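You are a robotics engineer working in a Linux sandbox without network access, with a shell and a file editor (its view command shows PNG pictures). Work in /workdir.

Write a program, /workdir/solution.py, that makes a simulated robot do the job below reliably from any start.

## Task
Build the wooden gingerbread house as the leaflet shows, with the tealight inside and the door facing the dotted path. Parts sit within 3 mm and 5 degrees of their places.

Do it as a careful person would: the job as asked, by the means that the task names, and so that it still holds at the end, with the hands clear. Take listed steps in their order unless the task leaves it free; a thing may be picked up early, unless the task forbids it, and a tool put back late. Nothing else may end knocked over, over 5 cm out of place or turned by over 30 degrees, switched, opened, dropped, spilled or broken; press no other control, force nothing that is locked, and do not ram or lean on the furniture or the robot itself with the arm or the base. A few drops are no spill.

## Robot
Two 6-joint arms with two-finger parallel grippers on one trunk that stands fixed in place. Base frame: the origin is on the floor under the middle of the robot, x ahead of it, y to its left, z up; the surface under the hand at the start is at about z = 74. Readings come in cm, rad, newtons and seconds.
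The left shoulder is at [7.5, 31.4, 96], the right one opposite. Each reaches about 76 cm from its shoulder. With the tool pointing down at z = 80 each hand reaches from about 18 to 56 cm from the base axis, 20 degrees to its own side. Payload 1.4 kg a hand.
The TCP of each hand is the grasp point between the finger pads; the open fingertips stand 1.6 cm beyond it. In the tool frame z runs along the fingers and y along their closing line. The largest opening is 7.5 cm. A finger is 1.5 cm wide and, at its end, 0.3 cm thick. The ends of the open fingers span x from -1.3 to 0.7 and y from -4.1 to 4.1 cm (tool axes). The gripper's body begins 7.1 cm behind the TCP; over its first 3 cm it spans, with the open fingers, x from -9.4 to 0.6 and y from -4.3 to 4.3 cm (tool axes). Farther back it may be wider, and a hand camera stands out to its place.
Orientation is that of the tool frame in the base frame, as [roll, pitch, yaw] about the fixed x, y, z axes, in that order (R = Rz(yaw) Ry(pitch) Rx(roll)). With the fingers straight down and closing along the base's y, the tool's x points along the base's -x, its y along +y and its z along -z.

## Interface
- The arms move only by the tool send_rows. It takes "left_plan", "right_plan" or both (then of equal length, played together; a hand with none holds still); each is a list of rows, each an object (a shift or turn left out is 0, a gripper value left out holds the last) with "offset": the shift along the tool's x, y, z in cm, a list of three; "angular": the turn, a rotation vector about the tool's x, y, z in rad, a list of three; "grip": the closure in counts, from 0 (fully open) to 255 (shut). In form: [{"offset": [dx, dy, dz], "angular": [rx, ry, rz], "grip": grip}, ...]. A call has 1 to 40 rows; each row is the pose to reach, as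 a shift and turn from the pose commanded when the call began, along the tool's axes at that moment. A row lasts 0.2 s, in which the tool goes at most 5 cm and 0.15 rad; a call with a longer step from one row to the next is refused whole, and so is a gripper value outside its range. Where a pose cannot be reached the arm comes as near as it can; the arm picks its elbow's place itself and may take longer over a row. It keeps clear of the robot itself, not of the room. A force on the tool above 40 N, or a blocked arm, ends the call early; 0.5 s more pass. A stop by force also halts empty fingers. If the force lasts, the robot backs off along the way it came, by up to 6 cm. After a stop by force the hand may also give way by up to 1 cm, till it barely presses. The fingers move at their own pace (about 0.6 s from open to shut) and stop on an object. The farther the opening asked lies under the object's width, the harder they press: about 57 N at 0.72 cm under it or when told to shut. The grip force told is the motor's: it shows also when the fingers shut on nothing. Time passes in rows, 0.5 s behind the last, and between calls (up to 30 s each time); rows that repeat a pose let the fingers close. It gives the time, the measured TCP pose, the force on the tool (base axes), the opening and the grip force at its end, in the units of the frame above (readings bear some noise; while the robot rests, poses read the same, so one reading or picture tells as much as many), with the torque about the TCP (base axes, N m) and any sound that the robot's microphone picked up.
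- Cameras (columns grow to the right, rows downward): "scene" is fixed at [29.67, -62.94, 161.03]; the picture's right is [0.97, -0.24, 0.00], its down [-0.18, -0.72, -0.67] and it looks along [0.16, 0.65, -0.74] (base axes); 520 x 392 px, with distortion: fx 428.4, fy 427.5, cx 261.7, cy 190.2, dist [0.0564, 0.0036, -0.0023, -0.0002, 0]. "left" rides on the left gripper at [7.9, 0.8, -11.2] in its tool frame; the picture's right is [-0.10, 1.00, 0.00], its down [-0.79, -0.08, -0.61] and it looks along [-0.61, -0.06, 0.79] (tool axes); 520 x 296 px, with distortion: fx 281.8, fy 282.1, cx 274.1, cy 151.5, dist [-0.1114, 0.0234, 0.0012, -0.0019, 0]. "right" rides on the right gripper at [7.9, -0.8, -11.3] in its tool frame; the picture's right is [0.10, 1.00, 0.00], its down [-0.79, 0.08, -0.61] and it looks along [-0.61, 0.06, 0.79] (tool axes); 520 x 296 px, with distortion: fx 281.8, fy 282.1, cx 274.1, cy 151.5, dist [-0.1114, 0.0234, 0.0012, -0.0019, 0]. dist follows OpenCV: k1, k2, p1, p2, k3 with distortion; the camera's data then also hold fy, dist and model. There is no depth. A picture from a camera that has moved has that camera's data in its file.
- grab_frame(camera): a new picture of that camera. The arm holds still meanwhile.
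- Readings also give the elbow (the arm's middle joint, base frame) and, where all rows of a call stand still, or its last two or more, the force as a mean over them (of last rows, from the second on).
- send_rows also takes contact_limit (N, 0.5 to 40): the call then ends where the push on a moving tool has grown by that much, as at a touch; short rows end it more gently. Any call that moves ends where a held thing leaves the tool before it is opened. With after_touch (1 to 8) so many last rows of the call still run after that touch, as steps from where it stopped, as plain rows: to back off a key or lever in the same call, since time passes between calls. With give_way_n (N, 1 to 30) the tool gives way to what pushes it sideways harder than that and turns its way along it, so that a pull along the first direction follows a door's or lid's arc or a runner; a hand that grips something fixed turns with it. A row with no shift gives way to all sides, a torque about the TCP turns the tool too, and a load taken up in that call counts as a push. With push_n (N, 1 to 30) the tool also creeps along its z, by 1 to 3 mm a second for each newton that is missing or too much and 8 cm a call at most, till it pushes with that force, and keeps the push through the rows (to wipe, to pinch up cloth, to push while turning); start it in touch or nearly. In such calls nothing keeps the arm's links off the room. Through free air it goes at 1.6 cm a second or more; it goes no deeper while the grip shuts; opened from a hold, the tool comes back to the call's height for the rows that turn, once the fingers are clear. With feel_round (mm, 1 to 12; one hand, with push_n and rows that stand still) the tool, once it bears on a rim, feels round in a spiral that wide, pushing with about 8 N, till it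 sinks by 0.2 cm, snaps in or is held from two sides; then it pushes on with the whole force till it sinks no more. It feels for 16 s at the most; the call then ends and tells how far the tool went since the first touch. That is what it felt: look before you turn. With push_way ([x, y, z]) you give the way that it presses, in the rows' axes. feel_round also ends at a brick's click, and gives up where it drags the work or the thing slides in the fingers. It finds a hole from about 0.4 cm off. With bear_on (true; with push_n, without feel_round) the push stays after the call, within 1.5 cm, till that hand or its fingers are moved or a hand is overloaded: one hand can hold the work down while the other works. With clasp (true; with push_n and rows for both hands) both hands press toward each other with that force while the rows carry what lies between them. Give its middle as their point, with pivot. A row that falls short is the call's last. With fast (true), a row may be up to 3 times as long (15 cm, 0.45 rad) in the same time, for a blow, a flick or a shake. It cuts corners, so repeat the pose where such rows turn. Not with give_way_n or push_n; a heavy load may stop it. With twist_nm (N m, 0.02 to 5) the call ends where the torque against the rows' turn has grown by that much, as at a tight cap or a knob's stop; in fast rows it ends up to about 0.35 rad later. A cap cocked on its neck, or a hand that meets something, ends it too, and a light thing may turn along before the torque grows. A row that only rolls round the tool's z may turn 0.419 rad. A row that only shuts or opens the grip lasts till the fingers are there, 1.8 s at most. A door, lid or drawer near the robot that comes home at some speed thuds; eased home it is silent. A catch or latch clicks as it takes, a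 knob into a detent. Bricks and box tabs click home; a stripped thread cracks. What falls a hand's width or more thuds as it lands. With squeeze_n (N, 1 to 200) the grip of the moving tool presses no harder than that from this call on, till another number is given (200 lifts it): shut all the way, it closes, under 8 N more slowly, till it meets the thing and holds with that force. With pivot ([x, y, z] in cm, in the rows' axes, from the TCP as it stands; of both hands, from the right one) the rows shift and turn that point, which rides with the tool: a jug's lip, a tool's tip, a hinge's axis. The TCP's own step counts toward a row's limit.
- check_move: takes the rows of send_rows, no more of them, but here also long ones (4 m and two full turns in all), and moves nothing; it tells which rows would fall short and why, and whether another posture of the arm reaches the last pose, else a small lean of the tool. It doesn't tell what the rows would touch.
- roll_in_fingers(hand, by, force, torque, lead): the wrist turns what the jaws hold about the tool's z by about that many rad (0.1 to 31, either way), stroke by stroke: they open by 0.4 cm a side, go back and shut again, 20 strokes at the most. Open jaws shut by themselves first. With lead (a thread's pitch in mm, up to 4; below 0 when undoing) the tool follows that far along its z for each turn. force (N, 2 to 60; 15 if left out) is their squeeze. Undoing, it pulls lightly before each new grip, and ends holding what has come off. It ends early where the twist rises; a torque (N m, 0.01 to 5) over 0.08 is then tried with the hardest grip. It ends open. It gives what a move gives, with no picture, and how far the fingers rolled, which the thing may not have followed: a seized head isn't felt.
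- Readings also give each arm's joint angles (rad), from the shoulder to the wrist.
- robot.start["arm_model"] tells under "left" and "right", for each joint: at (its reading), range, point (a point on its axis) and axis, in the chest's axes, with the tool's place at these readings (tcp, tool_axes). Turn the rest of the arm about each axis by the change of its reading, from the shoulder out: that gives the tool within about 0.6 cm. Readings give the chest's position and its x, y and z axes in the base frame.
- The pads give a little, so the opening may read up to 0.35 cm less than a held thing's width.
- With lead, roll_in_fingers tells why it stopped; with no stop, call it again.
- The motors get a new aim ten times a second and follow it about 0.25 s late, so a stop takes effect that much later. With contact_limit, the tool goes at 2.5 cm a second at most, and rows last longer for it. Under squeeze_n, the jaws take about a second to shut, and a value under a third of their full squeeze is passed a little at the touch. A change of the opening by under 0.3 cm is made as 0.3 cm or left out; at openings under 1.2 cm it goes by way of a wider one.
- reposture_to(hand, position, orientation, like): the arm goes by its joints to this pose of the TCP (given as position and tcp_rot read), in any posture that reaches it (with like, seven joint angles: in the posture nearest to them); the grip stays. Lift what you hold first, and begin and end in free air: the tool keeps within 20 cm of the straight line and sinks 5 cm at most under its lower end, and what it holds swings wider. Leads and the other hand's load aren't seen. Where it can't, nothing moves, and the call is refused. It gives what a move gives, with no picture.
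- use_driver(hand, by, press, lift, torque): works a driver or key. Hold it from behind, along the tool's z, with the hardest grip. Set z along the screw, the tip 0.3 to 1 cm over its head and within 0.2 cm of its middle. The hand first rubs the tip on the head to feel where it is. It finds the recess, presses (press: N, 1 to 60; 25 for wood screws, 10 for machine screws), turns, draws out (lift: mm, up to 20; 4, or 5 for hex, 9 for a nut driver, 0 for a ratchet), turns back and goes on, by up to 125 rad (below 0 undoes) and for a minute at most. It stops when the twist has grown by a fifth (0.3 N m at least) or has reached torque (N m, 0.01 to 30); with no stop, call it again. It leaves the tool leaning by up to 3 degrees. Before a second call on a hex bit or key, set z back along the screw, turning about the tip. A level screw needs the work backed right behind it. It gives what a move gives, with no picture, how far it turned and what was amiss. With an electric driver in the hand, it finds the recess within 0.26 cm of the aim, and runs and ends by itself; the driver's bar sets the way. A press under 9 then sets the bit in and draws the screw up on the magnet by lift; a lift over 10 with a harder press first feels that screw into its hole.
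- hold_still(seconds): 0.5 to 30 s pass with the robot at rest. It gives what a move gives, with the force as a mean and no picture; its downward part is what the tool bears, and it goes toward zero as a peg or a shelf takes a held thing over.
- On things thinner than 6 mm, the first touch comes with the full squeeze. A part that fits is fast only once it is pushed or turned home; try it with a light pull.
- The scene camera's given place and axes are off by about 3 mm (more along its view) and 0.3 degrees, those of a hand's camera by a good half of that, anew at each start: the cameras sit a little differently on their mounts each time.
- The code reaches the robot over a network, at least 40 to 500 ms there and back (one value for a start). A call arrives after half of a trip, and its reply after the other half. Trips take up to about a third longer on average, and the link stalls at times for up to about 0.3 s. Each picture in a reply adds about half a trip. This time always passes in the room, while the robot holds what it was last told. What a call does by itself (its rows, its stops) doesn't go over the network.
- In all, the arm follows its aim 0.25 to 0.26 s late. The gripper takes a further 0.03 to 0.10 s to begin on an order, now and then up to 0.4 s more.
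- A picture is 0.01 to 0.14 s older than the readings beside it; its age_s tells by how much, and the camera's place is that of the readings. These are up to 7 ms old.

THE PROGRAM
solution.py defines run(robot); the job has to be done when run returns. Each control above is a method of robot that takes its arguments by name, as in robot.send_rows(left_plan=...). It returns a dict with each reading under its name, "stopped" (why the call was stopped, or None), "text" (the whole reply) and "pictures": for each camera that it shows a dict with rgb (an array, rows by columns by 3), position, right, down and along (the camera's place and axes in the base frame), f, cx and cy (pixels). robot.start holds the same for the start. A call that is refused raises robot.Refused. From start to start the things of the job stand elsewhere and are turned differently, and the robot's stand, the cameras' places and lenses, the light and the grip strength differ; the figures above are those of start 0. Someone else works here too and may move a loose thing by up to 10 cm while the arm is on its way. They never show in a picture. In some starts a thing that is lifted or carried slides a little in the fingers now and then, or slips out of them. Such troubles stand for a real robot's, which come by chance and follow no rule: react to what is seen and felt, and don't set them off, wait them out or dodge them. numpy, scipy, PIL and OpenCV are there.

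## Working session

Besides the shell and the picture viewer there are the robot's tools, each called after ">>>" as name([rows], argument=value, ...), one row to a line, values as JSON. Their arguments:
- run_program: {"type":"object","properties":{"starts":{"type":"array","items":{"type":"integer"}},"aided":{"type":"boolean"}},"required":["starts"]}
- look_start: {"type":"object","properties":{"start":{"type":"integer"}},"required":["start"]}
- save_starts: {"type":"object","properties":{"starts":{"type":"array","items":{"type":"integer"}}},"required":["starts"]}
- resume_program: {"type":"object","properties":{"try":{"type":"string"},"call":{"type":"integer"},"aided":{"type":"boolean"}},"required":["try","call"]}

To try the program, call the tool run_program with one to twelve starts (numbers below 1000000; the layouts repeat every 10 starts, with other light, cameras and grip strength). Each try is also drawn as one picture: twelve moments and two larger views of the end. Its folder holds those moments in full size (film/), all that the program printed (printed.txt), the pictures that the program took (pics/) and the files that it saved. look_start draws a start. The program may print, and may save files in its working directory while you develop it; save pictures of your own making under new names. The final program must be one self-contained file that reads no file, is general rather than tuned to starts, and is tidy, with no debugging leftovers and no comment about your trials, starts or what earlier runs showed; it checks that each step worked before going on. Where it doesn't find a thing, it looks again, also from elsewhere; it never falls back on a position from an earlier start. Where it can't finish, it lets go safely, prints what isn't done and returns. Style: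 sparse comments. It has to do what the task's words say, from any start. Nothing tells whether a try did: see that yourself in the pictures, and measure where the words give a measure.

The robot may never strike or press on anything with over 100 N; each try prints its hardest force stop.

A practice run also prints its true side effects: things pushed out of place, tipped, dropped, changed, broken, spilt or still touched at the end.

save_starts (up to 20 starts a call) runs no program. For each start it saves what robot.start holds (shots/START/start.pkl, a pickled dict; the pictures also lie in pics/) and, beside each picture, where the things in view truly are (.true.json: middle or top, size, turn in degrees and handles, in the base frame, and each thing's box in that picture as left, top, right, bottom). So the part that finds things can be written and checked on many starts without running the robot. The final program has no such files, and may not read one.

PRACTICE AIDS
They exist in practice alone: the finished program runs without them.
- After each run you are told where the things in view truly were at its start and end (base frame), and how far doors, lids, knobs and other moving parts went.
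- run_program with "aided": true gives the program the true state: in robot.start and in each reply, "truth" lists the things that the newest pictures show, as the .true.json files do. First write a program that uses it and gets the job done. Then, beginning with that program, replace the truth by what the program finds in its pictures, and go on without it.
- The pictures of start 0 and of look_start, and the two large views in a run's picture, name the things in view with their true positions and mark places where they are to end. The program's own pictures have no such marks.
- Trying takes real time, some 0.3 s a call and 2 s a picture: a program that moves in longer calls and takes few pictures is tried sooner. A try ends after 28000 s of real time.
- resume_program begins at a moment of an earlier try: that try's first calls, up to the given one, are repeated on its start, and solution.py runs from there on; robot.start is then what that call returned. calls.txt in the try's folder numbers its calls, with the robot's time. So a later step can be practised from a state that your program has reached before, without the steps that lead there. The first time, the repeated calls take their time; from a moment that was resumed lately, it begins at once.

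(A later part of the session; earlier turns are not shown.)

```bash
cd /workdir && cat src/f_arm.py src/g_plan.py
```

```text
# ---------------------------------------------------------------- moving one arm

class Trouble(Exception):
    """A step did not work."""


def eased(count):
    t = np.arange(1, count + 1) / count
    return (t * t * (3 - 2 * t) + t) / 2


def camera_pose(picture):
    R = np.transpose([picture['right'], picture['down'], picture['along']])
    return pose(Rotation.from_matrix(R).as_matrix(), picture['position'])


class Arm:
    """Moves by joint readings, leads the joints' friction, and learns where the hand truly is."""

    FRICTION = np.array([.008, .025, .014, .014, .013, .013])
    PLAY = .003
    # Errors of the readings: six joint zeros, a shift of the arm, and a passing error at the hand.
    PASSING = np.r_[np.full(3, .08), np.full(3, .004)] ** 2
    DRIFT = np.r_[np.full(6, .0003), np.full(3, .015), np.zeros(6)] ** 2

    def __init__(self, robot, side):
        self.robot, self.side, self.linkage = robot, side, Linkage(robot.start, side)
        self.outward = np.sign(self.linkage.foot[1])
        self.drag, self.sag = self.FRICTION.copy(), np.array([0, 0, -.003, -.001, 0, 0])
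        self.bias, self.doubt = np.zeros(15), np.diag(np.r_[np.full(6, .035 ** 2), np.full(3, 1.), self.PASSING])
        self.q, self.slack, self.tool = None, 0, Frame(np.eye(4))
        self.held = self.way_out = None
        self.read(robot.start)
        self.mount = Frame(inv(self.reading) @ camera_pose(robot.start['pictures'][side]))
        self.links = {k: np.c_[np.linspace(.25, 1, count)[:, None] * self.linkage.links[k], np.full(count, 4.5)]
                      for k, count in ((1, 5), (2, 5), (3, 2))}
        self.links[3] = np.vstack([self.links[3], [(x, 0, self.linkage.links[3][2], 3.3) for x in (4, 8)]])
        cube = .8 * np.array(list(itertools.product(SIDES, repeat=3)))
        self.hulls = {k: [Block((link[:, None, :3] + link[:, None, 3:] * cube).reshape(-1, 3), DARK)]
                      for k, link in self.links.items()}
        usual = self.slopes(self.post(0, 33, 92, 0))[:3]
        gain = self.doubt @ usual.T @ np.linalg.inv(usual @ self.doubt @ usual.T + .8 ** 2 * np.eye(3))
        self.doubt -= gain @ usual @ self.doubt
        self.anchor()

    def read(self, reply):
        q = np.array(reply[self.side + '_joint angles'])[JOINTS]
        self.reading = pose(Rotation.from_euler('xyz', reply[self.side + '_tcp_rot']).as_matrix(),
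                            reply[self.side + '_position'])
        if self.q is not None:
            self.slack = np.clip(self.slack + self.q[0] - q[0], -self.PLAY, self.PLAY)
            kept = np.exp(-norm(q - self.q) / .3)
            fade = np.r_[np.ones(9), np.full(6, kept)]
            self.bias *= fade
            self.doubt = self.doubt * np.outer(fade, fade) + np.diag(np.r_[np.zeros(9), self.PASSING * (1 - kept ** 2)])
        self.q, self.width, self.reply = q, reply[self.side + '_width'], reply
        self.tool.T = self.T

    def anchor(self):
        """Sets the commanded pose, which a stop leaves unknown, to where the hand is."""
        self.aim = self.q
        T = self.linkage.tool(self.aim)
        self.read(self.robot.reposture_to(hand=self.side, position=T[:3, 3].tolist(),
                                          orientation=Rotation.from_matrix(T[:3, :3]).as_euler('xyz').tolist(),
                                          like=list(self.reply[self.side + '_joint angles'])))

    @property
    def T(self):
        return self.pose_at(self.q)

    def zeros(self):
        return self.bias[:6] + np.r_[self.slack, np.zeros(5)]

    def pose_at(self, q):
        return shift(*self.bias[6:9]) @ self.linkage.tool(q + self.zeros()) @ nudged(np.eye(4), self.bias[9:])

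    def joints_for(self, T):
        return self.linkage.joints(shift(*-self.bias[6:9]) @ T @ inv(nudged(np.eye(4), self.bias[9:]))) - self.zeros()

    def post(self, swing, reach, height, pitch, roll=0, twist=0):
        """Joint readings for a pose that is given about the shoulder, mirrored for the right arm."""
        spot = shift(*self.linkage.foot[:2]) @ spin(EZ, self.outward * swing) @ shift(reach, 0, height)
        return self.joints_for(spot @ aimed(0, pitch, self.outward * roll, self.outward * twist))

    def ease(self, q):
        """How far, in rad, the joints stay from their limits and the elbow from being straight."""
        low, high = self.linkage.range.T
        room = np.minimum(np.minimum(q - low, high - q).min(-1) - .05, (q[..., 2] - .5) / 2)
        return np.where(np.isnan(room), -1, room)

    def slopes(self, q):
        """How the errors of the readings shift and turn the hand, in its own axes."""
        back = np.kron(np.eye(2), self.pose_at(q)[:3, :3].T)
        return np.c_[back @ self.linkage.slopes(q + self.zeros()), back[:, :3], np.eye(6)]

    def expect(self):
        H = self.slopes(self.q)
        self.tool.T = self.T
        self.tool.loosen(H @ self.doubt @ H.T + np.diag(self.PASSING / 4))

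    def learn(self):
        gain = self.doubt @ self.slopes(self.q).T @ self.tool.stiff
        self.bias += gain @ self.tool.moved()
        self.doubt -= gain @ (np.linalg.inv(self.tool.stiff) - self.tool.cover) @ gain.T
        self.doubt += np.diag(self.DRIFT)

    def balls(self, q, width, laden=True):
        """Centres and radii of balls that fill the hand, the links and what is held."""
        hand, T = hand_balls(width, self.mount.T), self.pose_at(q)
        if self.held and laden:
            points = apply(self.held.frame.T, filling(self.held.solids))
            hand = np.vstack([hand, np.c_[points, np.full(len(points), .05)]])
        places, turns = self.linkage.frames(q + self.zeros())
        centres = [hand[:, :3] @ np.swapaxes(T[..., :3, :3], -1, -2) + T[..., None, :3, 3]]
        centres += [link[:, :3] @ np.swapaxes(turns[k], -1, -2) + places[k][..., None, :] + self.bias[6:9]
                    for k, link in self.links.items()]
        return np.concatenate(centres, -2), np.vstack([hand, *self.links.values()])[:, 3]

    def bodies(self, q=None):
        """The arm, to hide things in pictures and to be kept clear of."""
        q, tool = (self.q, self.tool) if q is None else (q, Frame(self.pose_at(q)))
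        places, turns = self.linkage.frames(q + self.zeros())
        hidden = dict(tracked=False, margin=1.5)
        bodies = [Body(WRIST, tool, **hidden)]
        bodies += [Body(self.hulls[k], Frame(pose(turns[k], places[k] + self.bias[6:9])), **hidden) for k in self.links]
        for side, finger, knuckle in zip(SIDES, FINGERS, KNUCKLES):
            bodies.append(Body(finger + knuckle, tool, Frame(shift(y=side * self.width / 2)), **hidden))
        return bodies

    def find_mount(self, pictures):
        """Fits the camera's place on the hand to the outlines of the open fingers."""
        bodies = [Body(WRIST, Frame(np.eye(4)), tracked=False)]
        for side, finger, knuckle in zip(SIDES, FINGERS, KNUCKLES):
            slider = Frame(shift(y=side * self.width / 2))
            bodies += [Body(finger, slider), Body(knuckle, slider, tracked=False)]
        self.mount.loosen((.17, .17, .3, .2, .2, .2), self.mount.prior)
        fit([View(picture, self.mount) for picture in pictures], bodies)
        self.mount.loosen(None, self.mount.prior)

    def send(self, aims, **row):
        path = [self.aim]
        for aim in aims:
            step = gap(*self.linkage.tool(np.array([aim, path[-1]])))
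            path += list(np.linspace(path[-1], aim, int(max(norm(step[:3]) / 4.5, norm(step[3:]) / .14)) + 2)[1:])
        for first in range(1, len(path), 40):
            piece = np.array(path[first:first + 40])
            rows = [dict(offset=T[:3, 3].tolist(), angular=turn_of(T).tolist(), **row)
                    for T in inv(self.linkage.tool(self.aim)) @ self.linkage.tool(piece)]
            self.read(self.robot.send_rows(**{self.side + '_plan': rows}))
            self.aim = piece[-1]
            if self.reply['stopped'] or any('out of reach' in key for key in self.reply):
                why = self.reply['stopped'] or 'the move fell short'
                self.anchor()
                raise Trouble(f'{self.side} arm: {why}')
            if self.has_lost():
                raise Trouble(f'the {self.held.name} slipped out')

    def has_lost(self):
        return self.held and self.width < .4 * PINCH[self.held.name][1]

    def follow(self, path, free=True):
        """Leads each joint along the path by its friction, then lets it rest in the middle of that band."""
        path = np.vstack([self.q, path])
        steps = np.diff(path, axis=0)
        way = np.sign(steps) * (abs(steps).sum(0) > .001)
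        path[1:, 0] += abs(way[:, 0]) * self.slack + way[:, 0] * self.PLAY
        lead = self.sag + way * self.drag
        aims = path[1:] + lead
        self.send([path[0] + lead[0], *aims, aims[-1], aims[-1], path[-1] + self.sag])
        if free:
            short = np.clip(path[-1] - self.q, -.012, .012) * abs(way[-1])
            self.drag = np.clip(self.drag + .35 * short * way[-1], .4 * self.FRICTION, 1.7 * self.FRICTION)
            self.sag = np.clip(self.sag + .15 * short, -.6 * self.FRICTION, .6 * self.FRICTION)

    def travel(self, stops, pace=3.):
        """Goes by its joints through these joint readings, at so many cm a row."""
        if all(abs(q - self.q).max() < .03 for q in stops):
            return
        path = [self.q]
        for q in stops:
            step = gap(self.pose_at(q), self.pose_at(path[-1]))
            count = int(max(norm(step[:3]), 30 * norm(step[3:])) / pace) + 5
            path += list(path[-1] + (q - path[-1]) * eased(count)[:, None])
        self.follow(path[1:])

    def slide(self, goal, pace=.6, free=True):
        """Goes in a straight line."""
        T = self.T
        step = gap(goal, T)
        count = int(max(norm(step[:3]), 20 * norm(step[3:])) / pace) + 3
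        path = self.joints_for(np.array([nudged(T, step * t) for t in eased(count)]))
        if self.ease(path).min() < min(-.05, self.ease(self.q) - .01):
            raise Trouble(f'{self.side} arm: too far')
        self.follow(path, free)

    def nudge(self, riding, goal, tolerance, free=True):
        """Brings a pose that rides with the hand to the goal. Each joint that moves adds some scatter,
        so only those move that are worth it; tolerance is in the goal's axes, in cm and degrees."""
        J = self.linkage.slopes(self.q + self.zeros())
        J[:3] -= skew(riding[:3, 3] - self.T[:3, 3]) @ J[3:]
        scale = np.kron(np.eye(2), goal[:3, :3].T) / sizes(tolerance)[:, None]
        J, wish = scale @ J, scale @ gap(goal, riding)
        scatter = (np.array([.0014, .0016, .003, .0025, .002, .002]) * norm(J, axis=0)) ** 2
        choices = []
        for moving in np.array(list(itertools.product((0, 1), repeat=6))):
            A = J * moving
            step = np.linalg.solve(A.T @ A + 60 * np.eye(6), A.T @ wish)
            choices.append((norm(wish - A @ step) ** 2 + 60 * step @ step + scatter @ moving, step))
        step = min(choices, key=lambda choice: choice[0])[1]
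        if not step.any():
            return False
        if self.ease(self.q + step) < min(-.06, self.ease(self.q) - .01):
            raise Trouble(f'{self.side} arm: too far')
        count = int(abs(step).max() / .008) + 4
        self.follow(np.linspace(self.q, self.q + step, count + 1)[1:], free)
        return True

    def reach(self, riding, goal, tolerance, free=True):
        """Brings a pose, given in the tool's axes, to the goal as well as the readings tell."""
        if (abs(offset(goal, self.T @ riding)) > sizes([.5, .5, .5, 4, 4, 4])).any():
            self.slide(goal @ inv(riding), free=free)
        for _ in range(3):
            if within(goal, self.T @ riding, tolerance, .6) or not self.nudge(self.T @ riding, goal, tolerance, free):
                break

    def feel(self, way):
        """Presses along the way and feels round till the held part sinks in."""
        self.read(self.robot.send_rows(**{self.side + '_plan': [{}] * 3}, push_n=10, feel_round=3,
                                       push_way=(way @ self.T[:3, :3]).tolist()))
        self.anchor()

    def withdraw(self):
        way_out, self.way_out = self.way_out, None
        if way_out is not None:
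            self.slide(way_out, pace=.5, free=False)

    def release(self):
        width, self.held, self.way_out = opening(self.held.name), None, self.T @ shift(z=-BACK_OFF)
        self.jaws(width)
        self.withdraw()

    def jaws(self, width):
        if abs(width - self.width) > .2:
            self.send([self.aim] * 3, grip=int(np.clip(round(255 * (1 - width / 7.5)), 0, 255)))


# ---------------------------------------------------------------- planning grips and ways

TABLE = 74.
ROUND = ('tealight', 'chimney', 'fir', 'lamp post')
WALLS = ('side wall', 'window gable', 'door gable')
RIDGE = FLOOR + APEX + .15
# The leaflet's order: part, its place on the base, and how deep it goes down along its own z.
STEPS = [('tealight', shift(z=FLOOR), .55),
         *(('side wall', shift(side * HALF_WIDTH, 0, FLOOR) @ spin(EZ, 90), 6) for side in SIDES),
         ('window gable', shift(0, HALF_LENGTH, FLOOR), 6), ('door gable', shift(0, -HALF_LENGTH, FLOOR), 6),
         *(('roof panel', shift(z=FLOOR + APEX) @ spin(EZ, yaw) @ spin(EY, SLOPE) @ shift(4.58), 1.1)
           for yaw in (0, 180)),
         ('ridge bar', shift(z=RIDGE), 1.55), ('chimney', shift(z=RIDGE + 1.05), 1.45),
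         ('lamp post', shift(*LAMP_PEG, FLOOR), 1.25), *(('fir', shift(*at, FLOOR), 1.25) for at in FIR_PEGS)]
# Where the fingertips end on each part, and how wide it is there.
PINCH = {'tealight': (.75, 3.75), 'side wall': (3.8, .6), 'window gable': (10.7, .58), 'door gable': (10.7, .58),
         'roof panel': (.8, 1.85), 'ridge bar': (1.25, .96), 'chimney': (1.3, 2.58), 'fir': (1.2, 3.2),
         'lamp post': (.55, 2.2)}
BACK_OFF, NO_MARGIN = 3.5, -.3


def opening(name):
    return PINCH[name][1] + 1.6


def period(name):
    """The least turn about its z, in degrees, that leaves a part as it was."""
    return 15 if name in ROUND else 360 if name == 'roof panel' else 180


class Grips:
    """The ways to hold a part. Those of one family differ only by a symmetry of the part."""

    def __init__(self, name):
        low = PINCH[name][0]
        pitches, yaws, places, tips = range(0, 56, 5), range(0, 360, 15), [0], [0]
        if name == 'side wall':
            pitches, yaws, places, tips = range(10, 61, 5), (90, 270), (-1.5, 0, 1.5), range(-8, 9, 2)
        elif name in WALLS:
            pitches, yaws = range(0, 76, 3), (90, 270)
        options = list(itertools.product(pitches, yaws, places, tips))
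        families = [(pitch, yaw % period(name), place) for pitch, yaw, place, tip in options]
        self.family = np.unique(families, axis=0, return_inverse=True)[1].ravel()
        held, taken, cost = [], [], []
        for pitch, yaw, place, tip in options:
            height = low + .25 * np.cos(pitch * DEG) + .4 * np.sin(pitch * DEG)
            held.append(spin(EZ, yaw - 90 * (name == 'side wall')) @ shift(place, 0, height)
                        @ aimed(0, pitch) @ shift(-.15, 0, -1.35))
            # A wall can lean a little in its slot, to meet a hand that is at the end of its reach.
            taken.append(spin(EX, tip) @ held[-1])
            cost.append(.002 * pitch + .05 * abs(place) + .04 * abs(tip))
        self.held, self.taken, self.cost = np.array(held), np.array(taken), np.array(cost)

    def pair(self, first, second):
        """The best grip of the first scores with the best of its family among the second."""
        total = np.minimum(first[:, None], second) + .1 * (first[:, None] + second) - self.cost[:, None]
        total[(self.family[:, None] != self.family) | (np.minimum(first[:, None], second) < 0)] = -np.inf
        return total.max(), self.taken[total.max(1).argmax()]


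def filling(solids):
    """Points all through the boxes round these solids."""
    grids = [itertools.product(*(np.linspace(a, b, int(b - a) + 2)
                                 for a, b in zip(solid.corners.min(0), solid.corners.max(0)))) for solid in solids]
    return np.array(list(itertools.chain(*grids)))


def clearances(centres, radii, bodies, enough=2.5):
    """How far each ball stays from the table and the bodies."""
    shape = centres.shape[:-1]
    centres, radii = centres.reshape(-1, 3), np.broadcast_to(radii, shape).ravel()
    room = np.minimum(centres[:, 2] - TABLE - radii, enough)

    def around(corners, points, reach):
        low, high = corners.min(0), corners.max(0)
        return (abs(points - (low + high) / 2) - (high - low) / 2).max(1) < reach

    for body in bodies:
        near = np.flatnonzero(around(body.corners(), centres, radii + body.margin + enough))
        local, size = apply(inv(body.T), centres[near]), radii[near] + body.margin
        for solid in body.solids if len(near) else ():
            close = around(solid.corners, local, size + room[near])
            room[near[close]] = np.minimum(room[near[close]], solid.distance(local[close]) - size[close])
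    return room.reshape(shape)


def roominess(arm, q, width, bodies):
    """Clearance as a share of what is wanted: little at the fingertips, more toward the wrist."""
    centres, radii = arm.balls(q, width, laden=False)
    tips = apply(inv(arm.T), arm.balls(arm.q, width, laden=False)[0]) - (0, 0, 1.6)
    wanted = np.minimum(.2 + .08 * np.hypot(tips[:, 0], tips[:, 2]), 1.6)
    return (clearances(centres, radii, bodies) / wanted).min(-1)


def grip_scores(arm, name, tools, lift, bodies):
    """Rates tool poses at a part, with the way in and the lift; below zero the margins are used up."""
    raised = tools.copy()
    raised[:, :3, 3] += lift
    q = arm.joints_for(np.array([tools, tools @ shift(z=-BACK_OFF / 2), tools @ shift(z=-BACK_OFF), raised]))
    score = np.minimum(arm.ease(q).min(0) / .15, 1)
    fine = score > NO_MARGIN
    if fine.any() and bodies:
        least = np.minimum(score[fine], roominess(arm, q[:, fine], opening(name), bodies).min(0) + NO_MARGIN)
        score[fine] = least + .1 * score[fine] * (least > 0)
    return score


def tucked(arm, swing):
    """The readings of an arm that is drawn in and up."""
    return arm.post(swing, 27, 102, 5)


def route(arm, goal, bodies, wanted=2.):
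    """The shortest clear way to these readings through some likely stops, or None."""
    ends = np.array([arm.q, goal])
    balls, radii = arm.balls(ends, arm.width)
    tight = clearances(balls, radii, bodies)

    def clear(path):
        centres = arm.balls(path, arm.width)[0]
        # Near both ends the way need be no wider than they are.
        beyond = np.maximum(norm(centres - balls[:, None], axis=-1) - 4, 0)
        allowed = (np.minimum(.7 * tight, tight)[:, None] - .1 + .2 * beyond).min(0)
        return (clearances(centres, radii, bodies) >= np.minimum(allowed, wanted)).all(-1)

    stops, rng = [], np.random.default_rng(0)
    for q in ends:
        T, swing = arm.pose_at(q), heading(arm.linkage.frames(q)[1][0])
        near = [shift(*apply(spin(EZ, swing), (ahead, 0, rise))) @ T for rise in (4, 9, 15, 22) for ahead in (0, -8, 4)]
        stops += [*arm.joints_for(np.array(near + [T @ shift(z=-6)])), tucked(arm, arm.outward * swing)]
        stops += list(q + rng.normal(size=(12, 6)) * .2)
    stops = np.array(stops)[arm.ease(np.array(stops)) > -.02]
    stops = np.vstack([ends, stops[clear(stops)]])
    tips = arm.pose_at(stops)[:, :3, 3]
    costs = norm(tips[:, None] - tips, axis=2) + 10 * norm(stops[:, None] - stops, axis=2) + 4

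    @functools.cache
    def passable(a, b):
        return clear(np.linspace(stops[a], stops[b], int(costs[a, b] / 2))).all()

    for _ in range(400):
        way, onward = [0], dijkstra(costs, indices=1, return_predecessors=True)[1]
        while way[-1] != 1:
            if onward[way[-1]] < 0:
                return None
            way.append(onward[way[-1]])
        blocked = next((leg for leg in zip(way, way[1:]) if not passable(*leg)), None)
        if blocked is None:
            return list(stops[way[1:]])
        costs[blocked] = costs[blocked[::-1]] = 0
    return None
```

```bash
cd /workdir && cat src/h_find.py src/i_see.py
```

```text
# ---------------------------------------------------------------- finding things

SIGHT = pose(np.transpose([EY, EZ, EX]))
WORKPLACE = (24, -48), (80, 58)


def on_table(spots):
    """Poses from rows of x, y and heading."""
    T = np.tile(np.eye(4), (len(spots), 1, 1))
    T[:, :3, :3], T[:, :2, 3], T[:, 2, 3] = about(EZ, spots[:, 2]), spots[:, :2], TABLE
    return T


def spot_of(T):
    return np.array([[*T[:2, 3], heading(T) * DEG]])


class Backdrop:
    """A picture's colours, measured against the cloth, and where no known body shows in it."""

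    def __init__(self, view, bodies):
        self.view, self.camera = view, view.T
        owner = draw(view.lens, view.T, [(body.solids, body.T) for body in bodies])[2][::Lens.FINE, ::Lens.FINE]
        free = cv2.erode(np.float32(owner < 0), np.ones((5, 5)), borderValue=0)
        table = np.mgrid[30:66:2, -40:50:2, TABLE:TABLE + 1].reshape(3, -1).T
        seen = sampled(np.dstack([view.rgb, free]), view.pixels(table)[None])[0]
        cloth = np.median(seen[seen[:, 3] > .5, :3], 0) if (seen[:, 3] > .5).sum() > 20 else CLOTH
        self.layers = np.dstack([shades(cv2.GaussianBlur(view.rgb, (0, 0), .7) * np.float32(CLOTH) / cloth), free])


def shades(rgb):
    return (np.log(rgb + 25) @ np.array([[.3, 1.1, .5], [.3, -1.1, .5], [.3, 0, -1]])).astype(np.float32)


class Search:
    """Looks for a group of shapes by the colours at points on them and on the cloth around."""

    LENS = Lens(dict(rgb=np.empty((64, 64)), f=160, fy=160, cx=31.5, cy=31.5, dist=np.zeros(5)))

    def __init__(self, pieces, is_round=False):
        corners = np.vstack([apply(T, solid.corners) for solids, T in pieces for solid in solids])
        self.pieces, self.is_round, self.middle = pieces, is_round, (corners.min(0) + corners.max(0)) / 2
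        self.radius = norm(corners - self.middle, axis=1).max()
        self.pattern = functools.cache(self.pattern)

    def pattern(self, azimuth, slope):
        halo = .45 + .06 * self.radius
        far = 5.2 * (self.radius + halo)
        camera = shift(*self.middle) @ spin(EZ, azimuth) @ spin(EY, slope) @ shift(-far) @ SIGHT
        colour, depth, owner = draw(self.LENS, camera, self.pieces)
        scale = 320 / far
        near = cv2.erode(depth, cv2.getStructuringElement(cv2.MORPH_ELLIPSE, (2 * int(halo * scale) + 1,) * 2))
        colour = shades(cv2.GaussianBlur(colour, (0, 0), .15 * scale))
        telling = (norm(colour - cv2.GaussianBlur(colour, (0, 0), scale), axis=2) + .08) * (near < 1e3)
        some = np.random.default_rng(0).choice(telling.size, 500, p=telling.ravel() / telling.sum(dtype=float))
        points = self.LENS.grid.reshape(3, -1).T[some] * np.where(owner < 0, near, depth).ravel()[some, None]
        return apply(camera, points), colour.reshape(-1, 3)[some]

    def compare(self, backdrop, spots, count=500):
        poses = on_table(spots)
        way = poses[:, :3, :3] @ self.middle + poses[:, :3, 3] - backdrop.camera[:3, 3]
        azimuth = np.arctan2(way[:, 1], way[:, 0])
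        if self.is_round:
            poses[:, :3, :3] = about(EZ, azimuth)
        azimuth = 0 * azimuth if self.is_round else azimuth - spots[:, 2]
        slope = np.arcsin(-way[:, 2] / norm(way, axis=1))
        kinds = (np.round(azimuth / DEG / 20) % 18 * 10 + np.round(slope / DEG / 12)).astype(int)
        poses, results = (inv(backdrop.camera) @ poses).astype(np.float32), np.zeros((2, len(spots)))
        for kind in np.unique(kinds):
            points, wanted = (part[:count] for part in self.pattern(kind // 10 * 20, kind % 10 * 12))
            for mine in np.array_split(np.flatnonzero(kinds == kind), (kinds == kind).sum() // 20000 + 1):
                seen = points.astype(np.float32) @ poses[mine, :3, :3].swapaxes(1, 2) + poses[mine, None, :3, 3]
                seen = sampled(backdrop.layers, backdrop.view.lens.pixels(seen))
                results[:, mine] = agreement(seen[..., :3], wanted, seen[..., 3:])
        return results

    def scores(self, backdrop, spots, count=500):
        alike, shown = self.compare(backdrop, spots, count)
        return alike * np.interp(shown, (.3, .55, 1), (0, .9, 1))

    def best(self, backdrop, region, most=3):
        """The likeliest poses on the table within the region's corners, each with its score."""
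        step = np.array([.5, .5, 7]) if self.is_round else np.array([1, 1, min(1.6 / self.radius, .25)])
        spots = np.mgrid[region[0][0]:region[1][0]:step[0], region[0][1]:region[1][1]:step[1],
                         0:2 * np.pi:step[2]].reshape(3, -1).T
        middles = backdrop.view.pixels(np.c_[spots[:, :2], np.full(len(spots), TABLE + self.middle[2])])
        spots = spots[(abs(middles / backdrop.view.lens.size[::-1] - .5) < .5).all(1)]
        if not len(spots):
            return []
        spots = spots[np.argsort(-self.scores(backdrop, spots, 40))[:2500]]
        spots, found, rng = spots[np.argsort(-self.scores(backdrop, spots, 200))], [], np.random.default_rng(0)
        while len(spots) and len(found) < 2 * most + 2:
            spot = spots[0]
            spots = spots[(norm(spots[:, :2] - spot[:2], axis=1) > 2) | (np.cos(spots[:, 2] - spot[2]) < .8)]
            for size in (.6, .3, .12):
                tries = np.vstack([spot, spot + size * step * rng.normal(size=(60, 3))])
                scores = self.scores(backdrop, tries)
                spot = tries[scores.argmax()]
            found.append((scores.max(), on_table(spot[None])[0]))
        return sorted(found, key=lambda pair: -pair[0])[:most]


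def agreement(seen, wanted, free):
    """How alike in pattern and contrast the free samples are, and what share of them is free."""
    total = free.sum(1, keepdims=True) + 1e-3
    a, b = (colours - (colours * free).sum(1, keepdims=True) / total for colours in (seen, wanted))
    ab, aa, bb = ((x * y * free).sum((1, 2)) + 1e-6 for x, y in ((a, b), (a, a), (b, b)))
    return ab / (aa * bb) ** .25 / np.sqrt((aa + bb) / 2), total[:, 0, 0] / free.shape[1]


# ---------------------------------------------------------------- keeping track of the kit

KIT = ['base', 'holder', 'roof panel', 'roof panel', 'tealight', 'lamp post', 'fir', 'fir', 'ridge bar', 'chimney']
SLOTS = [('side wall', -5.8, -2.4), ('side wall', 5.8, -2.4), ('door gable', -5.8, 2.4), ('window gable', 5.8, 2.4)]
# How far a piece may be from where it is expected, in cm and degrees along its own axes.
ON_TABLE, IN_HOLDER = np.array([(.15, .15, .002, .01, .01, 1), (.3, .06, .02, 3, .3, 1)])
IN_HAND, IN_PLACE = np.array([(.1, .1, .1, 1, 1, 1), (.1, .1, .08, 1.2, 1.2, 1)])
SLIP = (.5, .03, .5, .7, 7, .7)


class Thing(Body):
    """A piece of the kit: on the table, in the holder, in a hand or on the base."""

    def __init__(self, name):
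        self.name, self.frame, self.depth, self.origin = name, Frame(np.eye(4)), 0, None
        super().__init__(SHAPES[name], self.frame)
        self.put(None, ON_TABLE)

    def put(self, under, play, home=None):
        self.frame.T = self.T if under is None else inv(under.T) @ self.T
        self.chain = (self.frame,) if under is None else (under, self.frame)
        self.play, self.home = play * [1, 1, 1, 1, 1, .01 if self.name in ROUND else 1], home

    def lay(self, play):
        self.put(None, play)
        self.frame.T = on_table(spot_of(self.T))[0]


def share(things):
    return sum(thing.matched for thing in things) / max(sum(thing.edges for thing in things), 1)


class Room:
    """Where the arms and the pieces are, as the pictures tell."""

    def __init__(self, robot):
        self.robot, self.built, self.minded = robot, [], None
        self.arms = {side: Arm(robot, side) for side in ('left', 'right')}
        self.things = [Thing(name) for name in KIT]
        self.lost, (self.base, self.holder) = list(self.things), self.things[:2]
        for name, x, y in SLOTS:
            wall = Thing(name)
            wall.frame.T = wall.origin = shift(x, y, .8)
            wall.put(self.holder.frame, IN_HOLDER, wall.origin)
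            self.things.append(wall)

    def all(self, *names):
        return [thing for thing in self.things if thing.name in names]

    def riders(self, *carriers):
        return [thing for thing in self.things if any(carrier.frame in thing.chain for carrier in carriers)]

    def other(self, arm):
        return next(other for other in self.arms.values() if other is not arm)

    def fixed(self, *left_out):
        return [thing for thing in self.things if thing not in left_out] + [Body([SHELF], Frame(np.eye(4)), tracked=False)]

    def bodies(self, *left_out):
        arms = [body for arm in self.arms.values() for body in arm.bodies()]
        return self.fixed(*self.riders(*self.lost, *left_out)) + arms

    def view(self, arm):
        for _ in range(3):
            reply, before = self.robot.grab_frame(camera=arm.side), [each.q for each in self.arms.values()]
            for each in self.arms.values():
                each.read(reply)
            if np.allclose(before, [each.q for each in self.arms.values()], atol=.006):
                break
        return View(reply['pictures'][arm.side], arm.tool, arm.mount)

    def look(self, *arms):
        """Updates all poses from new pictures; a change that spoils the plan is trouble."""
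        before = {thing: thing.T for thing in self.things if len(thing.chain) == 1 and thing not in self.lost}
        self.study([self.view(arm) for arm in arms])
        for thing, T in before.items() if self.minded else ():
            if norm(gap(thing.T, T)[:3]) > 1.5 or thing in self.lost and self.minded in self.riders(thing):
                raise Trouble(f'the {thing.name} has moved')

    def study(self, views):
        for thing in self.things:
            thing.frame.loosen(thing.play, thing.home)
        for arm in self.arms.values():
            arm.expect()
        for view in views:
            if np.trace(view.chain[0].cover[:3, :3]) > .25 ** 2:
                hunt([view], self.bodies(), view.chain[0])
        fit(views, self.bodies())
        for arm in self.arms.values():
            if arm.held:
                self.follow_slip(views, arm.held)
        self.lost += [thing for thing in self.things if thing not in self.lost and self.gone(views, thing)]
        for thing in [thing for thing in self.things if thing in self.lost]:
            if self.seek(views, thing):
                self.lost.remove(thing)
        self.sort_gables(views)
        for arm in self.arms.values():
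            arm.learn()

    def backup(self):
        """Returns a call that undoes all changes of pose from now on."""
        items = self.things + [thing.frame for thing in self.things] + [arm.tool for arm in self.arms.values()]
        saved = [(item, dict(vars(item))) for item in items]
        return lambda: [vars(item).update(values) for item, values in saved]

    def follow_slip(self, views, part):
        undo, before, back = self.backup(), part.matched, inv(part.frame.T)
        carry = np.kron(np.eye(2), back[:3, :3])
        carry[:3, 3:] = skew(back[:3, 3]) @ back[:3, :3]
        part.frame.loosen(carry @ np.diag(sizes(SLIP) ** 2) @ carry.T)
        hunt(views, self.bodies(), part.frame)
        if not within(part.frame.prior, part.frame.T, 1.5 * IN_HAND):
            part.frame.loosen(2 * part.play)
            fit(views, self.bodies())
        if part.matched < 1.1 * before + 10:
            undo()

    def sort_gables(self, views):
        pair = self.all(*WALLS[1:])
        edges, before = sum(gable.edges for gable in pair), share(pair)
        if all(gable in self.riders(self.holder) for gable in pair) and edges > 150 and before < .8:
            undo = self.backup()
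            for gable, slot in zip(pair, [gable.origin for gable in pair[::-1]]):
                gable.origin = gable.home = gable.frame.T = slot
                gable.frame.loosen(gable.play)
            fit(views, self.bodies())
            if share(pair) < before + .12:
                undo()

    def search(self, thing):
        return Search([(rider.solids, inv(thing.T) @ rider.T) for rider in self.riders(thing)], thing.name in ROUND)

    def gone(self, views, thing):
        """Whether a thing on the table is plainly missing from its place."""
        group = self.riders(thing)
        edges = sum(rider.edges for rider in group)
        if len(thing.chain) > 1 or edges < 25 or share(group) > .5:
            return False
        search = self.search(thing)
        alike, shown = np.hstack([search.compare(Backdrop(view, self.bodies(thing)), spot_of(thing.T))
                                  for view in views])
        if (shown > .55).any():
            return alike[shown > .55].max() < .5
        return edges > 150 and share(group) < .25

    def seek(self, views, thing):
        """Searches the pictures for a lost thing; a likely place has to stand a fit."""
        search, group, undo, found = self.search(thing), self.riders(thing), self.backup(), []
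        for view in views:
            for score, T in search.best(Backdrop(view, self.bodies()), WORKPLACE):
                if score > (.42 if thing is self.base else .6):
                    thing.frame.T = T
                    thing.frame.loosen(thing.play * [10, 10, 1, 1, 1, 5])
                    fit(views, self.bodies() + group, ((10, 6), (5, 3), (3, 2)))
                    score = search.scores(Backdrop(view, self.bodies()), spot_of(thing.T))[0]
                    if score > .6 and score + share(group) / 2 > .97:
                        found.append((score + share(group), self.backup()))
                    undo()
        if found:
            max(found, key=lambda pair: pair[0])[1]()
        return bool(found)
```

```bash
cd /workdir && cat src/j_job.py
```

```text
# ---------------------------------------------------------------- the job

HOVER = .35
# Posts to look from: swing, reach, height, pitch, roll and twist.
SURVEY = [(-25, 28, 100, 5), (-25, 34, 94, 22, 12, -15), (-5, 30, 96, 0, -15, -30), (0, 38, 100, 18),
          (22, 28, 100, 5), (-50, 30, 102, 5), (-40, 42, 101, 15), (-20, 21, 100, -15), (-30, 42, 98, -5, -20)]


def grip_tolerance(name):
    return (.3, .1, .2, 2, 4, 2) if name == 'side wall' else (.15, .1, .15, 2, 4, 8 if name in ROUND else 3)


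def fit_tolerance(name):
    if name in ROUND:
        return .08, .08, .15, 2, 2, 30
    return (.1, .1, .15, 1.5, .8, .8) if name in WALLS else (.1, .07, .15, 1, 2, .7)


def knowledge(picture, camera, part, bodies):
    """What a picture from there would tell about the part's pose among the other bodies."""
    eye = Frame(camera)
    edges = Edges(View(picture, eye), [part] + bodies, most=150)
    H = np.diag(np.tile(sizes([1, 1, 1, 10, 10, 10]) ** -2, 2))
    if len(edges.owner):
        J = edges.slopes([part.chain[0], eye]) * np.minimum(edges.strength, 1.2)[:, None]
        H += J.T @ J / 4
    return np.linalg.inv(np.linalg.inv(H)[:6, :6])


class Job(Room):
    def __init__(self, robot):
        super().__init__(robot)
        self.grips = {name: Grips(name) for name in PINCH}

    # ---- moving

    def go(self, arm, q):
        other = self.other(arm)
        if arm.ease(q) < -.05 or clearances(*arm.balls(q, arm.width), self.fixed(arm.held)).min() < 0:
            raise Trouble(f'{arm.side} arm: cannot get there')
        apart = clearances(*arm.balls(q, arm.width), other.bodies(), 6).min() > 5
        stops = route(arm, q, self.fixed(arm.held) + other.bodies()) if apart else None
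        if stops is None:
            self.park(other)
            stops = route(arm, q, self.fixed(arm.held) + other.bodies())
        if stops is None:
            raise Trouble(f'{arm.side} arm: no clear way')
        arm.travel(stops)

    def park(self, arm):
        goal = tucked(arm, 45)
        if abs(arm.q - goal).max() > .1:
            stops = route(arm, goal, self.fixed(arm.held) + self.other(arm).bodies())
            if stops is None:
                raise Trouble(f'{arm.side} arm: no clear way back')
            arm.travel(stops)

    def align(self, arm, riding, goal, tolerance, eyes):
        """Moves and looks by turns till the hand, or what it holds, is at the goal."""
        for slack in (1, 1, 1.2, 1.5, 2, 3):
            arm.reach(inv(arm.T) @ riding.T, goal(), tolerance)
            self.look(*eyes)
            if within(goal(), riding.T, tolerance, slack):
                return
        raise Trouble(f'{arm.side} arm: cannot be lined up')

    # ---- looking round

    def sight(self, arm):
        """Finds the base with one hand; gives the hand's place as seen from the base, and as read."""
        for post in SURVEY:
            self.go(arm, arm.post(*post))
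            view = self.view(arm)
            arm.expect()
            if self.seek([view], self.base):
                return apply(inv(self.base.T), arm.tool.T[:3, 3]), arm.T[:3, 3]
        raise Trouble('the base is not to be seen')

    def begin(self):
        """The hands' readings are better in place than in turn, so it takes both to fix the base."""
        seen, read = np.transpose([self.sight(arm) for arm in self.arms.values()], (1, 0, 2)) @ (1, 1j, 0)
        yaw = np.angle((read[1] - read[0]) / (seen[1] - seen[0]))
        spot = (read - seen * np.exp(1j * yaw)).mean()
        self.base.frame.T = shift(spot.real, spot.imag, TABLE) @ spin(EZ, yaw / DEG)
        self.lost.remove(self.base)
        for arm in self.arms.values():
            pictures = [self.robot.start['pictures'][arm.side]]
            for post in SURVEY[:3]:
                self.go(arm, arm.post(*post))
                view = self.view(arm)
                pictures.append(view.picture)
                arm.find_mount(pictures)
                self.study([view])

    def survey(self):
        """Looks from one post after another, the nearest first, till nothing is missing."""
        def distance(option):
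            arm, q = option
            focus = apply(arm.pose_at(q) @ arm.mount.T, (0, -4, 40))
            return min(norm((thing.T[:3, 3] - focus)[:2]) for thing in self.lost) + 20 * bool(arm.held)

        options = [(arm, arm.post(*post)) for post in SURVEY for arm in self.arms.values()]
        while self.lost and options:
            options.sort(key=distance)
            arm, q = options.pop(0)
            if clearances(*arm.balls(q, arm.width), self.fixed(arm.held)).min() > 2:
                self.go(arm, q)
                self.look(arm)
        if self.lost:
            raise Trouble(f'the {self.lost[0].name} is not to be seen')

    def watch(self, arm, part, hover, seat):
        """Puts the other hand's camera where it best sees the part come down; gives the arms to look with."""
        watcher, riding = self.other(arm), inv(part.frame.T)
        poses = arm.joints_for(np.array([hover @ riding, seat @ riding, seat @ riding @ shift(z=-BACK_OFF)]))
        focus = apply(hover, (0, 0, 1))
        cameras = np.array([shift(*focus) @ spin(EZ, azimuth) @ spin(EY, slope) @ shift(-far) @ spin(EX, roll)
                            for azimuth in range(-120, 121, 15) for slope in range(10, 61, 10)
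                            for far in (24, 29, 35) for roll in (-25, 0, 25)]) @ SIGHT @ spin(EX, 8)
        posts = np.vstack([watcher.q, watcher.joints_for(cameras @ inv(watcher.mount.T))])
        posts = posts[watcher.ease(posts) > .03]
        obstacles = self.fixed() + [body for q in (arm.q, *poses) for body in arm.bodies(q)]
        posts = posts[clearances(*watcher.balls(posts, watcher.width), obstacles).min(-1) > 2.4]

        ghost = Body(part.solids, Frame(hover))
        scenery = [Body(thing.solids, Frame(thing.T), tracked=thing in self.riders(self.minded))
                   for thing in self.things if thing is not part] + arm.bodies(poses[0])
        pictures = self.robot.start['pictures']
        known = knowledge(pictures[arm.side], hover @ riding @ arm.mount.T, ghost, scenery)

        def doubt(q):
            more = knowledge(pictures[watcher.side], watcher.pose_at(q) @ watcher.mount.T, ghost,
                             scenery + watcher.bodies(q))
            spread = np.diag(np.linalg.inv(known + more)) / sizes(fit_tolerance(part.name)) ** 2
            return spread[:5 if part.name in ROUND else 6].sum() * (.6 if (q == watcher.q).all() else 1)

        picks = list(posts[:1])
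        for _ in range(min(24, len(posts) - 1)):
            picks.append(posts[norm(posts[:, None] - np.array(picks), axis=2).min(1).argmax()])
        for q in sorted(picks, key=doubt):
            stops = route(watcher, q, self.fixed() + arm.bodies())
            if stops is not None:
                watcher.travel(stops)
                return arm, watcher
        self.park(watcher)
        return arm,

    # ---- taking

    def lift_of(self, part):
        if part in self.riders(self.base):
            return (part.depth + 1) * part.T[:3, 2]
        return (2.6 if part.name in WALLS else 1.5) * EZ

    def taking(self, arm, part):
        tools = part.T @ self.grips[part.name].taken
        return grip_scores(arm, part.name, tools, self.lift_of(part), self.fixed(part))

    def fetch(self, name, end, drop):
        """Takes a part with a grip that also reaches its place, if need be by way of the other hand."""
        grips, parts = self.grips[name], [part for part in self.all(name) if part not in self.built]
        parts = [part for part in parts if part in self.riders(self.base)] or parts
        first = {(arm, part): self.taking(arm, part) for arm in self.arms.values() for part in parts}
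        last = {(arm, part): grip_scores(arm, name, end @ grips.held, drop, self.fixed(part)) for arm, part in first}
        arm, part = max(first, key=lambda pair: grips.pair(first[pair], last[pair])[0])
        score, taken = grips.pair(first[arm, part], last[arm, part])
        if score < .15 and name not in WALLS and self.relay(first, last, score + .1):
            return self.fetch(name, end, drop)
        if score == -np.inf:
            raise Trouble(f'no hand reaches both the {name} and its place')
        self.pick(arm, part, taken)
        return arm

    def relay(self, first, last, least):
        """Sets a part down where a hand can take it with a better grip, if there is such a spot."""
        taker = max(last, key=lambda pair: last[pair].max())[0]
        giver, part = max(first, key=lambda pair: first[pair].max() + .3 * (pair[0] is not taker))
        grips, others = self.grips[part.name], self.fixed(part)

        def rated(spot, bodies):
            given, taken = grips.pair(first[giver, part], grip_scores(giver, part.name, spot @ grips.held, 2 * EZ, bodies))
            onward = grips.pair(grip_scores(taker, part.name, spot @ grips.taken, 2 * EZ, bodies), last[taker, part])[0]
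            return min(given, onward) + .1 * (given + onward), onward, taken, spot

        raised = [Body(body.solids, Frame(shift(z=2.5) @ body.T)) for body in others]
        points = filling(part.solids) + (0, 0, 2.5)
        spots = [shift(x, y, TABLE) @ spin(EZ, yaw) for x in range(27, 48, 4) for y in range(-20, 21, 4)
                 for yaw in range(0, period(part.name), 30)]
        spots = [spot for spot in spots if clearances(apply(spot, points), 0, raised).min() > 2]
        spots.sort(key=lambda spot: -rated(spot, [])[0])
        options = [option for option in (rated(spot, others) for spot in spots[:30])
                   if option[0] > -np.inf and option[1] > least]
        if options:
            taken, spot = max(options, key=lambda option: option[0])[2:]
            self.pick(giver, part, taken)
            self.set_down(giver, spot)
        return bool(options)

    def stand_off(self, arm, tool):
        steps = (3.5, 0), (2.5, 2), (0, 4), (1.5, 0), (0, 2), (0, 0)
        q = arm.joints_for(np.array([shift(z=rise) @ tool @ shift(z=-BACK_OFF - back) for back, rise in steps]))
        q = q[arm.ease(q) >= min(0, arm.ease(q[-1]))]
        return q[np.minimum(clearances(*arm.balls(q, arm.width), self.fixed()).min(-1), 1.3).argmax()]

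    def pick(self, arm, part, taken):
        name, self.minded = part.name, part
        arm.jaws(opening(name))
        self.go(arm, self.stand_off(arm, part.T @ taken))
        self.look(arm)
        for back in (BACK_OFF, 0):
            arm.way_out = arm.T
            self.align(arm, arm.tool, lambda: part.T @ taken @ shift(z=-back), grip_tolerance(name), [arm])
        arm.jaws(0)
        if not -.45 < arm.width - PINCH[name][1] < .3:
            raise Trouble(f'the {name} is not in the fingers')
        if len(part.chain) == 1:
            part.origin = part.T
        arm.way_out = shift(*self.lift_of(part)) @ arm.T
        part.put(arm.tool, 2 * IN_HAND)
        arm.held = part
        arm.withdraw()
        self.look(arm)
        part.put(arm.tool, IN_HAND)

    # ---- placing

    def face(self, arm, seat, drop):
        """Of the part's like sides, counts that one as its front which is easiest to bring to the seat."""
        part = arm.held
        frames = np.array([part.frame.T @ spin(EZ, yaw) for yaw in range(0, 360, period(part.name))])
        scores = grip_scores(arm, part.name, seat @ np.linalg.inv(frames), drop, self.fixed(part))
        part.frame.T = frames[scores.argmax()]
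        return scores.max() > NO_MARGIN

    def set_down(self, arm, spot):
        part = arm.held
        self.face(arm, spot, 2 * EZ)
        self.go(arm, arm.joints_for(shift(z=2) @ spot @ inv(part.frame.T)))
        self.look(arm)
        arm.way_out = arm.T
        self.align(arm, part, lambda: shift(z=.5) @ spot, (.6, .6, .25, 1.5, 1.5, 5), [arm])
        arm.slide(shift(z=TABLE - part.T[2, 3] - .25) @ arm.T, pace=.3, free=False)
        self.look(arm)
        part.lay(2 * ON_TABLE)
        arm.release()
        self.look(arm)
        part.put(None, ON_TABLE)

    def put_back(self, arm):
        part = arm.held
        if part.name not in WALLS:
            return self.set_down(arm, part.origin)
        self.minded = self.holder
        self.face(arm, self.holder.T @ part.origin, 3 * EZ)
        self.insert(arm, lambda: self.holder.T @ part.origin, 1.4)
        part.put(self.holder.frame, IN_HOLDER, part.origin)
        arm.release()

    def seat(self, name, place):
        """A place on the base, as the parts that carry it really stand."""
        under = {'roof panel': WALLS[1:], 'ridge bar': WALLS[1:], 'chimney': ['ridge bar']}.get(name, ())
        carriers, step = self.all(*under), np.zeros(6)
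        if carriers:
            points = np.array([(place[0, 3], thing.home[1, 3], place[2, 3]) for thing in carriers])
            real = np.array([apply(thing.frame.T @ inv(thing.home), point) for thing, point in zip(carriers, points)])
            step[:3] = (real - points).mean(0)
            if len(carriers) == 2:
                step[3:] = np.cross(unit(points[1] - points[0]), unit(real[1] - real[0]))
        return self.base.T @ nudged(place, step)

    def insert(self, arm, seat, depth):
        """Lowers the held part into a seat of that depth; gives the arms that see it."""
        part = arm.held

        def above(height):
            return seat() @ shift(z=height)

        def height():
            self.look(*eyes)
            return offset(seat(), part.T)[2]

        def lower(to):
            arm.slide(above(to) @ inv(part.T) @ arm.T, pace=.4, free=False)
            return height()

        self.go(arm, arm.joints_for(above(depth + 1.5) @ inv(part.frame.T)))
        self.other(arm).jaws(7.5)
        eyes = self.watch(arm, part, above(depth + HOVER), seat())
        height()
        for attempt in range(4):
            self.align(arm, part, lambda: above(depth + HOVER), fit_tolerance(part.name), eyes)
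            arm.way_out = shift(*.4 * seat()[:3, 2]) @ arm.T
            before, now = depth, lower(depth - .7)
            if now > max(depth - .3, .3) and (attempt or part.name in ROUND):
                arm.feel(-seat()[:3, 2])
                now = height()
            while now > .12 and before - now > .25:
                before, now = now, lower(max(now - 2, -.2))
            if now < .3:
                return eyes
            arm.withdraw()
            height()
        raise Trouble(f'the {part.name} does not go in')

    def place(self, arm, place, depth):
        part, self.minded = arm.held, self.base
        seat = functools.partial(self.seat, part.name, place)
        if not self.face(arm, seat(), (depth + 1.5) * seat()[:3, 2]):
            self.put_back(arm)
            raise Trouble(f'this grip does not bring the {part.name} to its place')
        eyes = self.insert(arm, seat, depth)
        part.put(self.base.frame, 3 * IN_PLACE)
        part.depth = depth
        arm.release()
        self.look(*eyes)
        if not sits(part, place):
            raise Trouble(f'the {part.name} does not sit right')
        part.put(self.base.frame, IN_PLACE, place)
        self.built.append(part)

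    # ---- the whole

    def recover(self):
        self.minded = None
        for arm in self.arms.values():
            if arm.has_lost():
                arm.held.lay(ON_TABLE)
                self.lost.append(arm.held)
                arm.held = None
            if not arm.held and arm.width < 4:
                arm.jaws(arm.width + 1.6)
            arm.withdraw()

    def build(self, name, place, depth):
        for tries_left in range(6, -1, -1):
            try:
                self.recover()
                self.survey()
                end = self.seat(name, place)
                busy = [arm for arm in self.arms.values() if arm.held]
                return self.place(busy[0] if busy else self.fetch(name, end, (depth + 1.5) * end[:3, 2]), place, depth)
            except Trouble:
                if not tries_left:
                    raise

    def leave(self):
        for arm in self.arms.values():
            with contextlib.suppress(Trouble):
                self.recover()
                if arm.held:
                    self.put_back(arm)
        for arm in 2 * list(self.arms.values()):
            with contextlib.suppress(Trouble):
                self.park(arm)


def sits(part, place):
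    return within(place, part.frame.T, (.3, .3, .25, 4, 4, 180 if part.name in ROUND else 4))


def run(robot):
    job = Job(robot)
    try:
        job.begin()
        for step in STEPS:
            job.build(*step)
    except Trouble as trouble:
        print(f'Stopped: {trouble}. Not in place:', ', '.join(step[0] for step in STEPS[len(job.built):]))
    job.leave()
```

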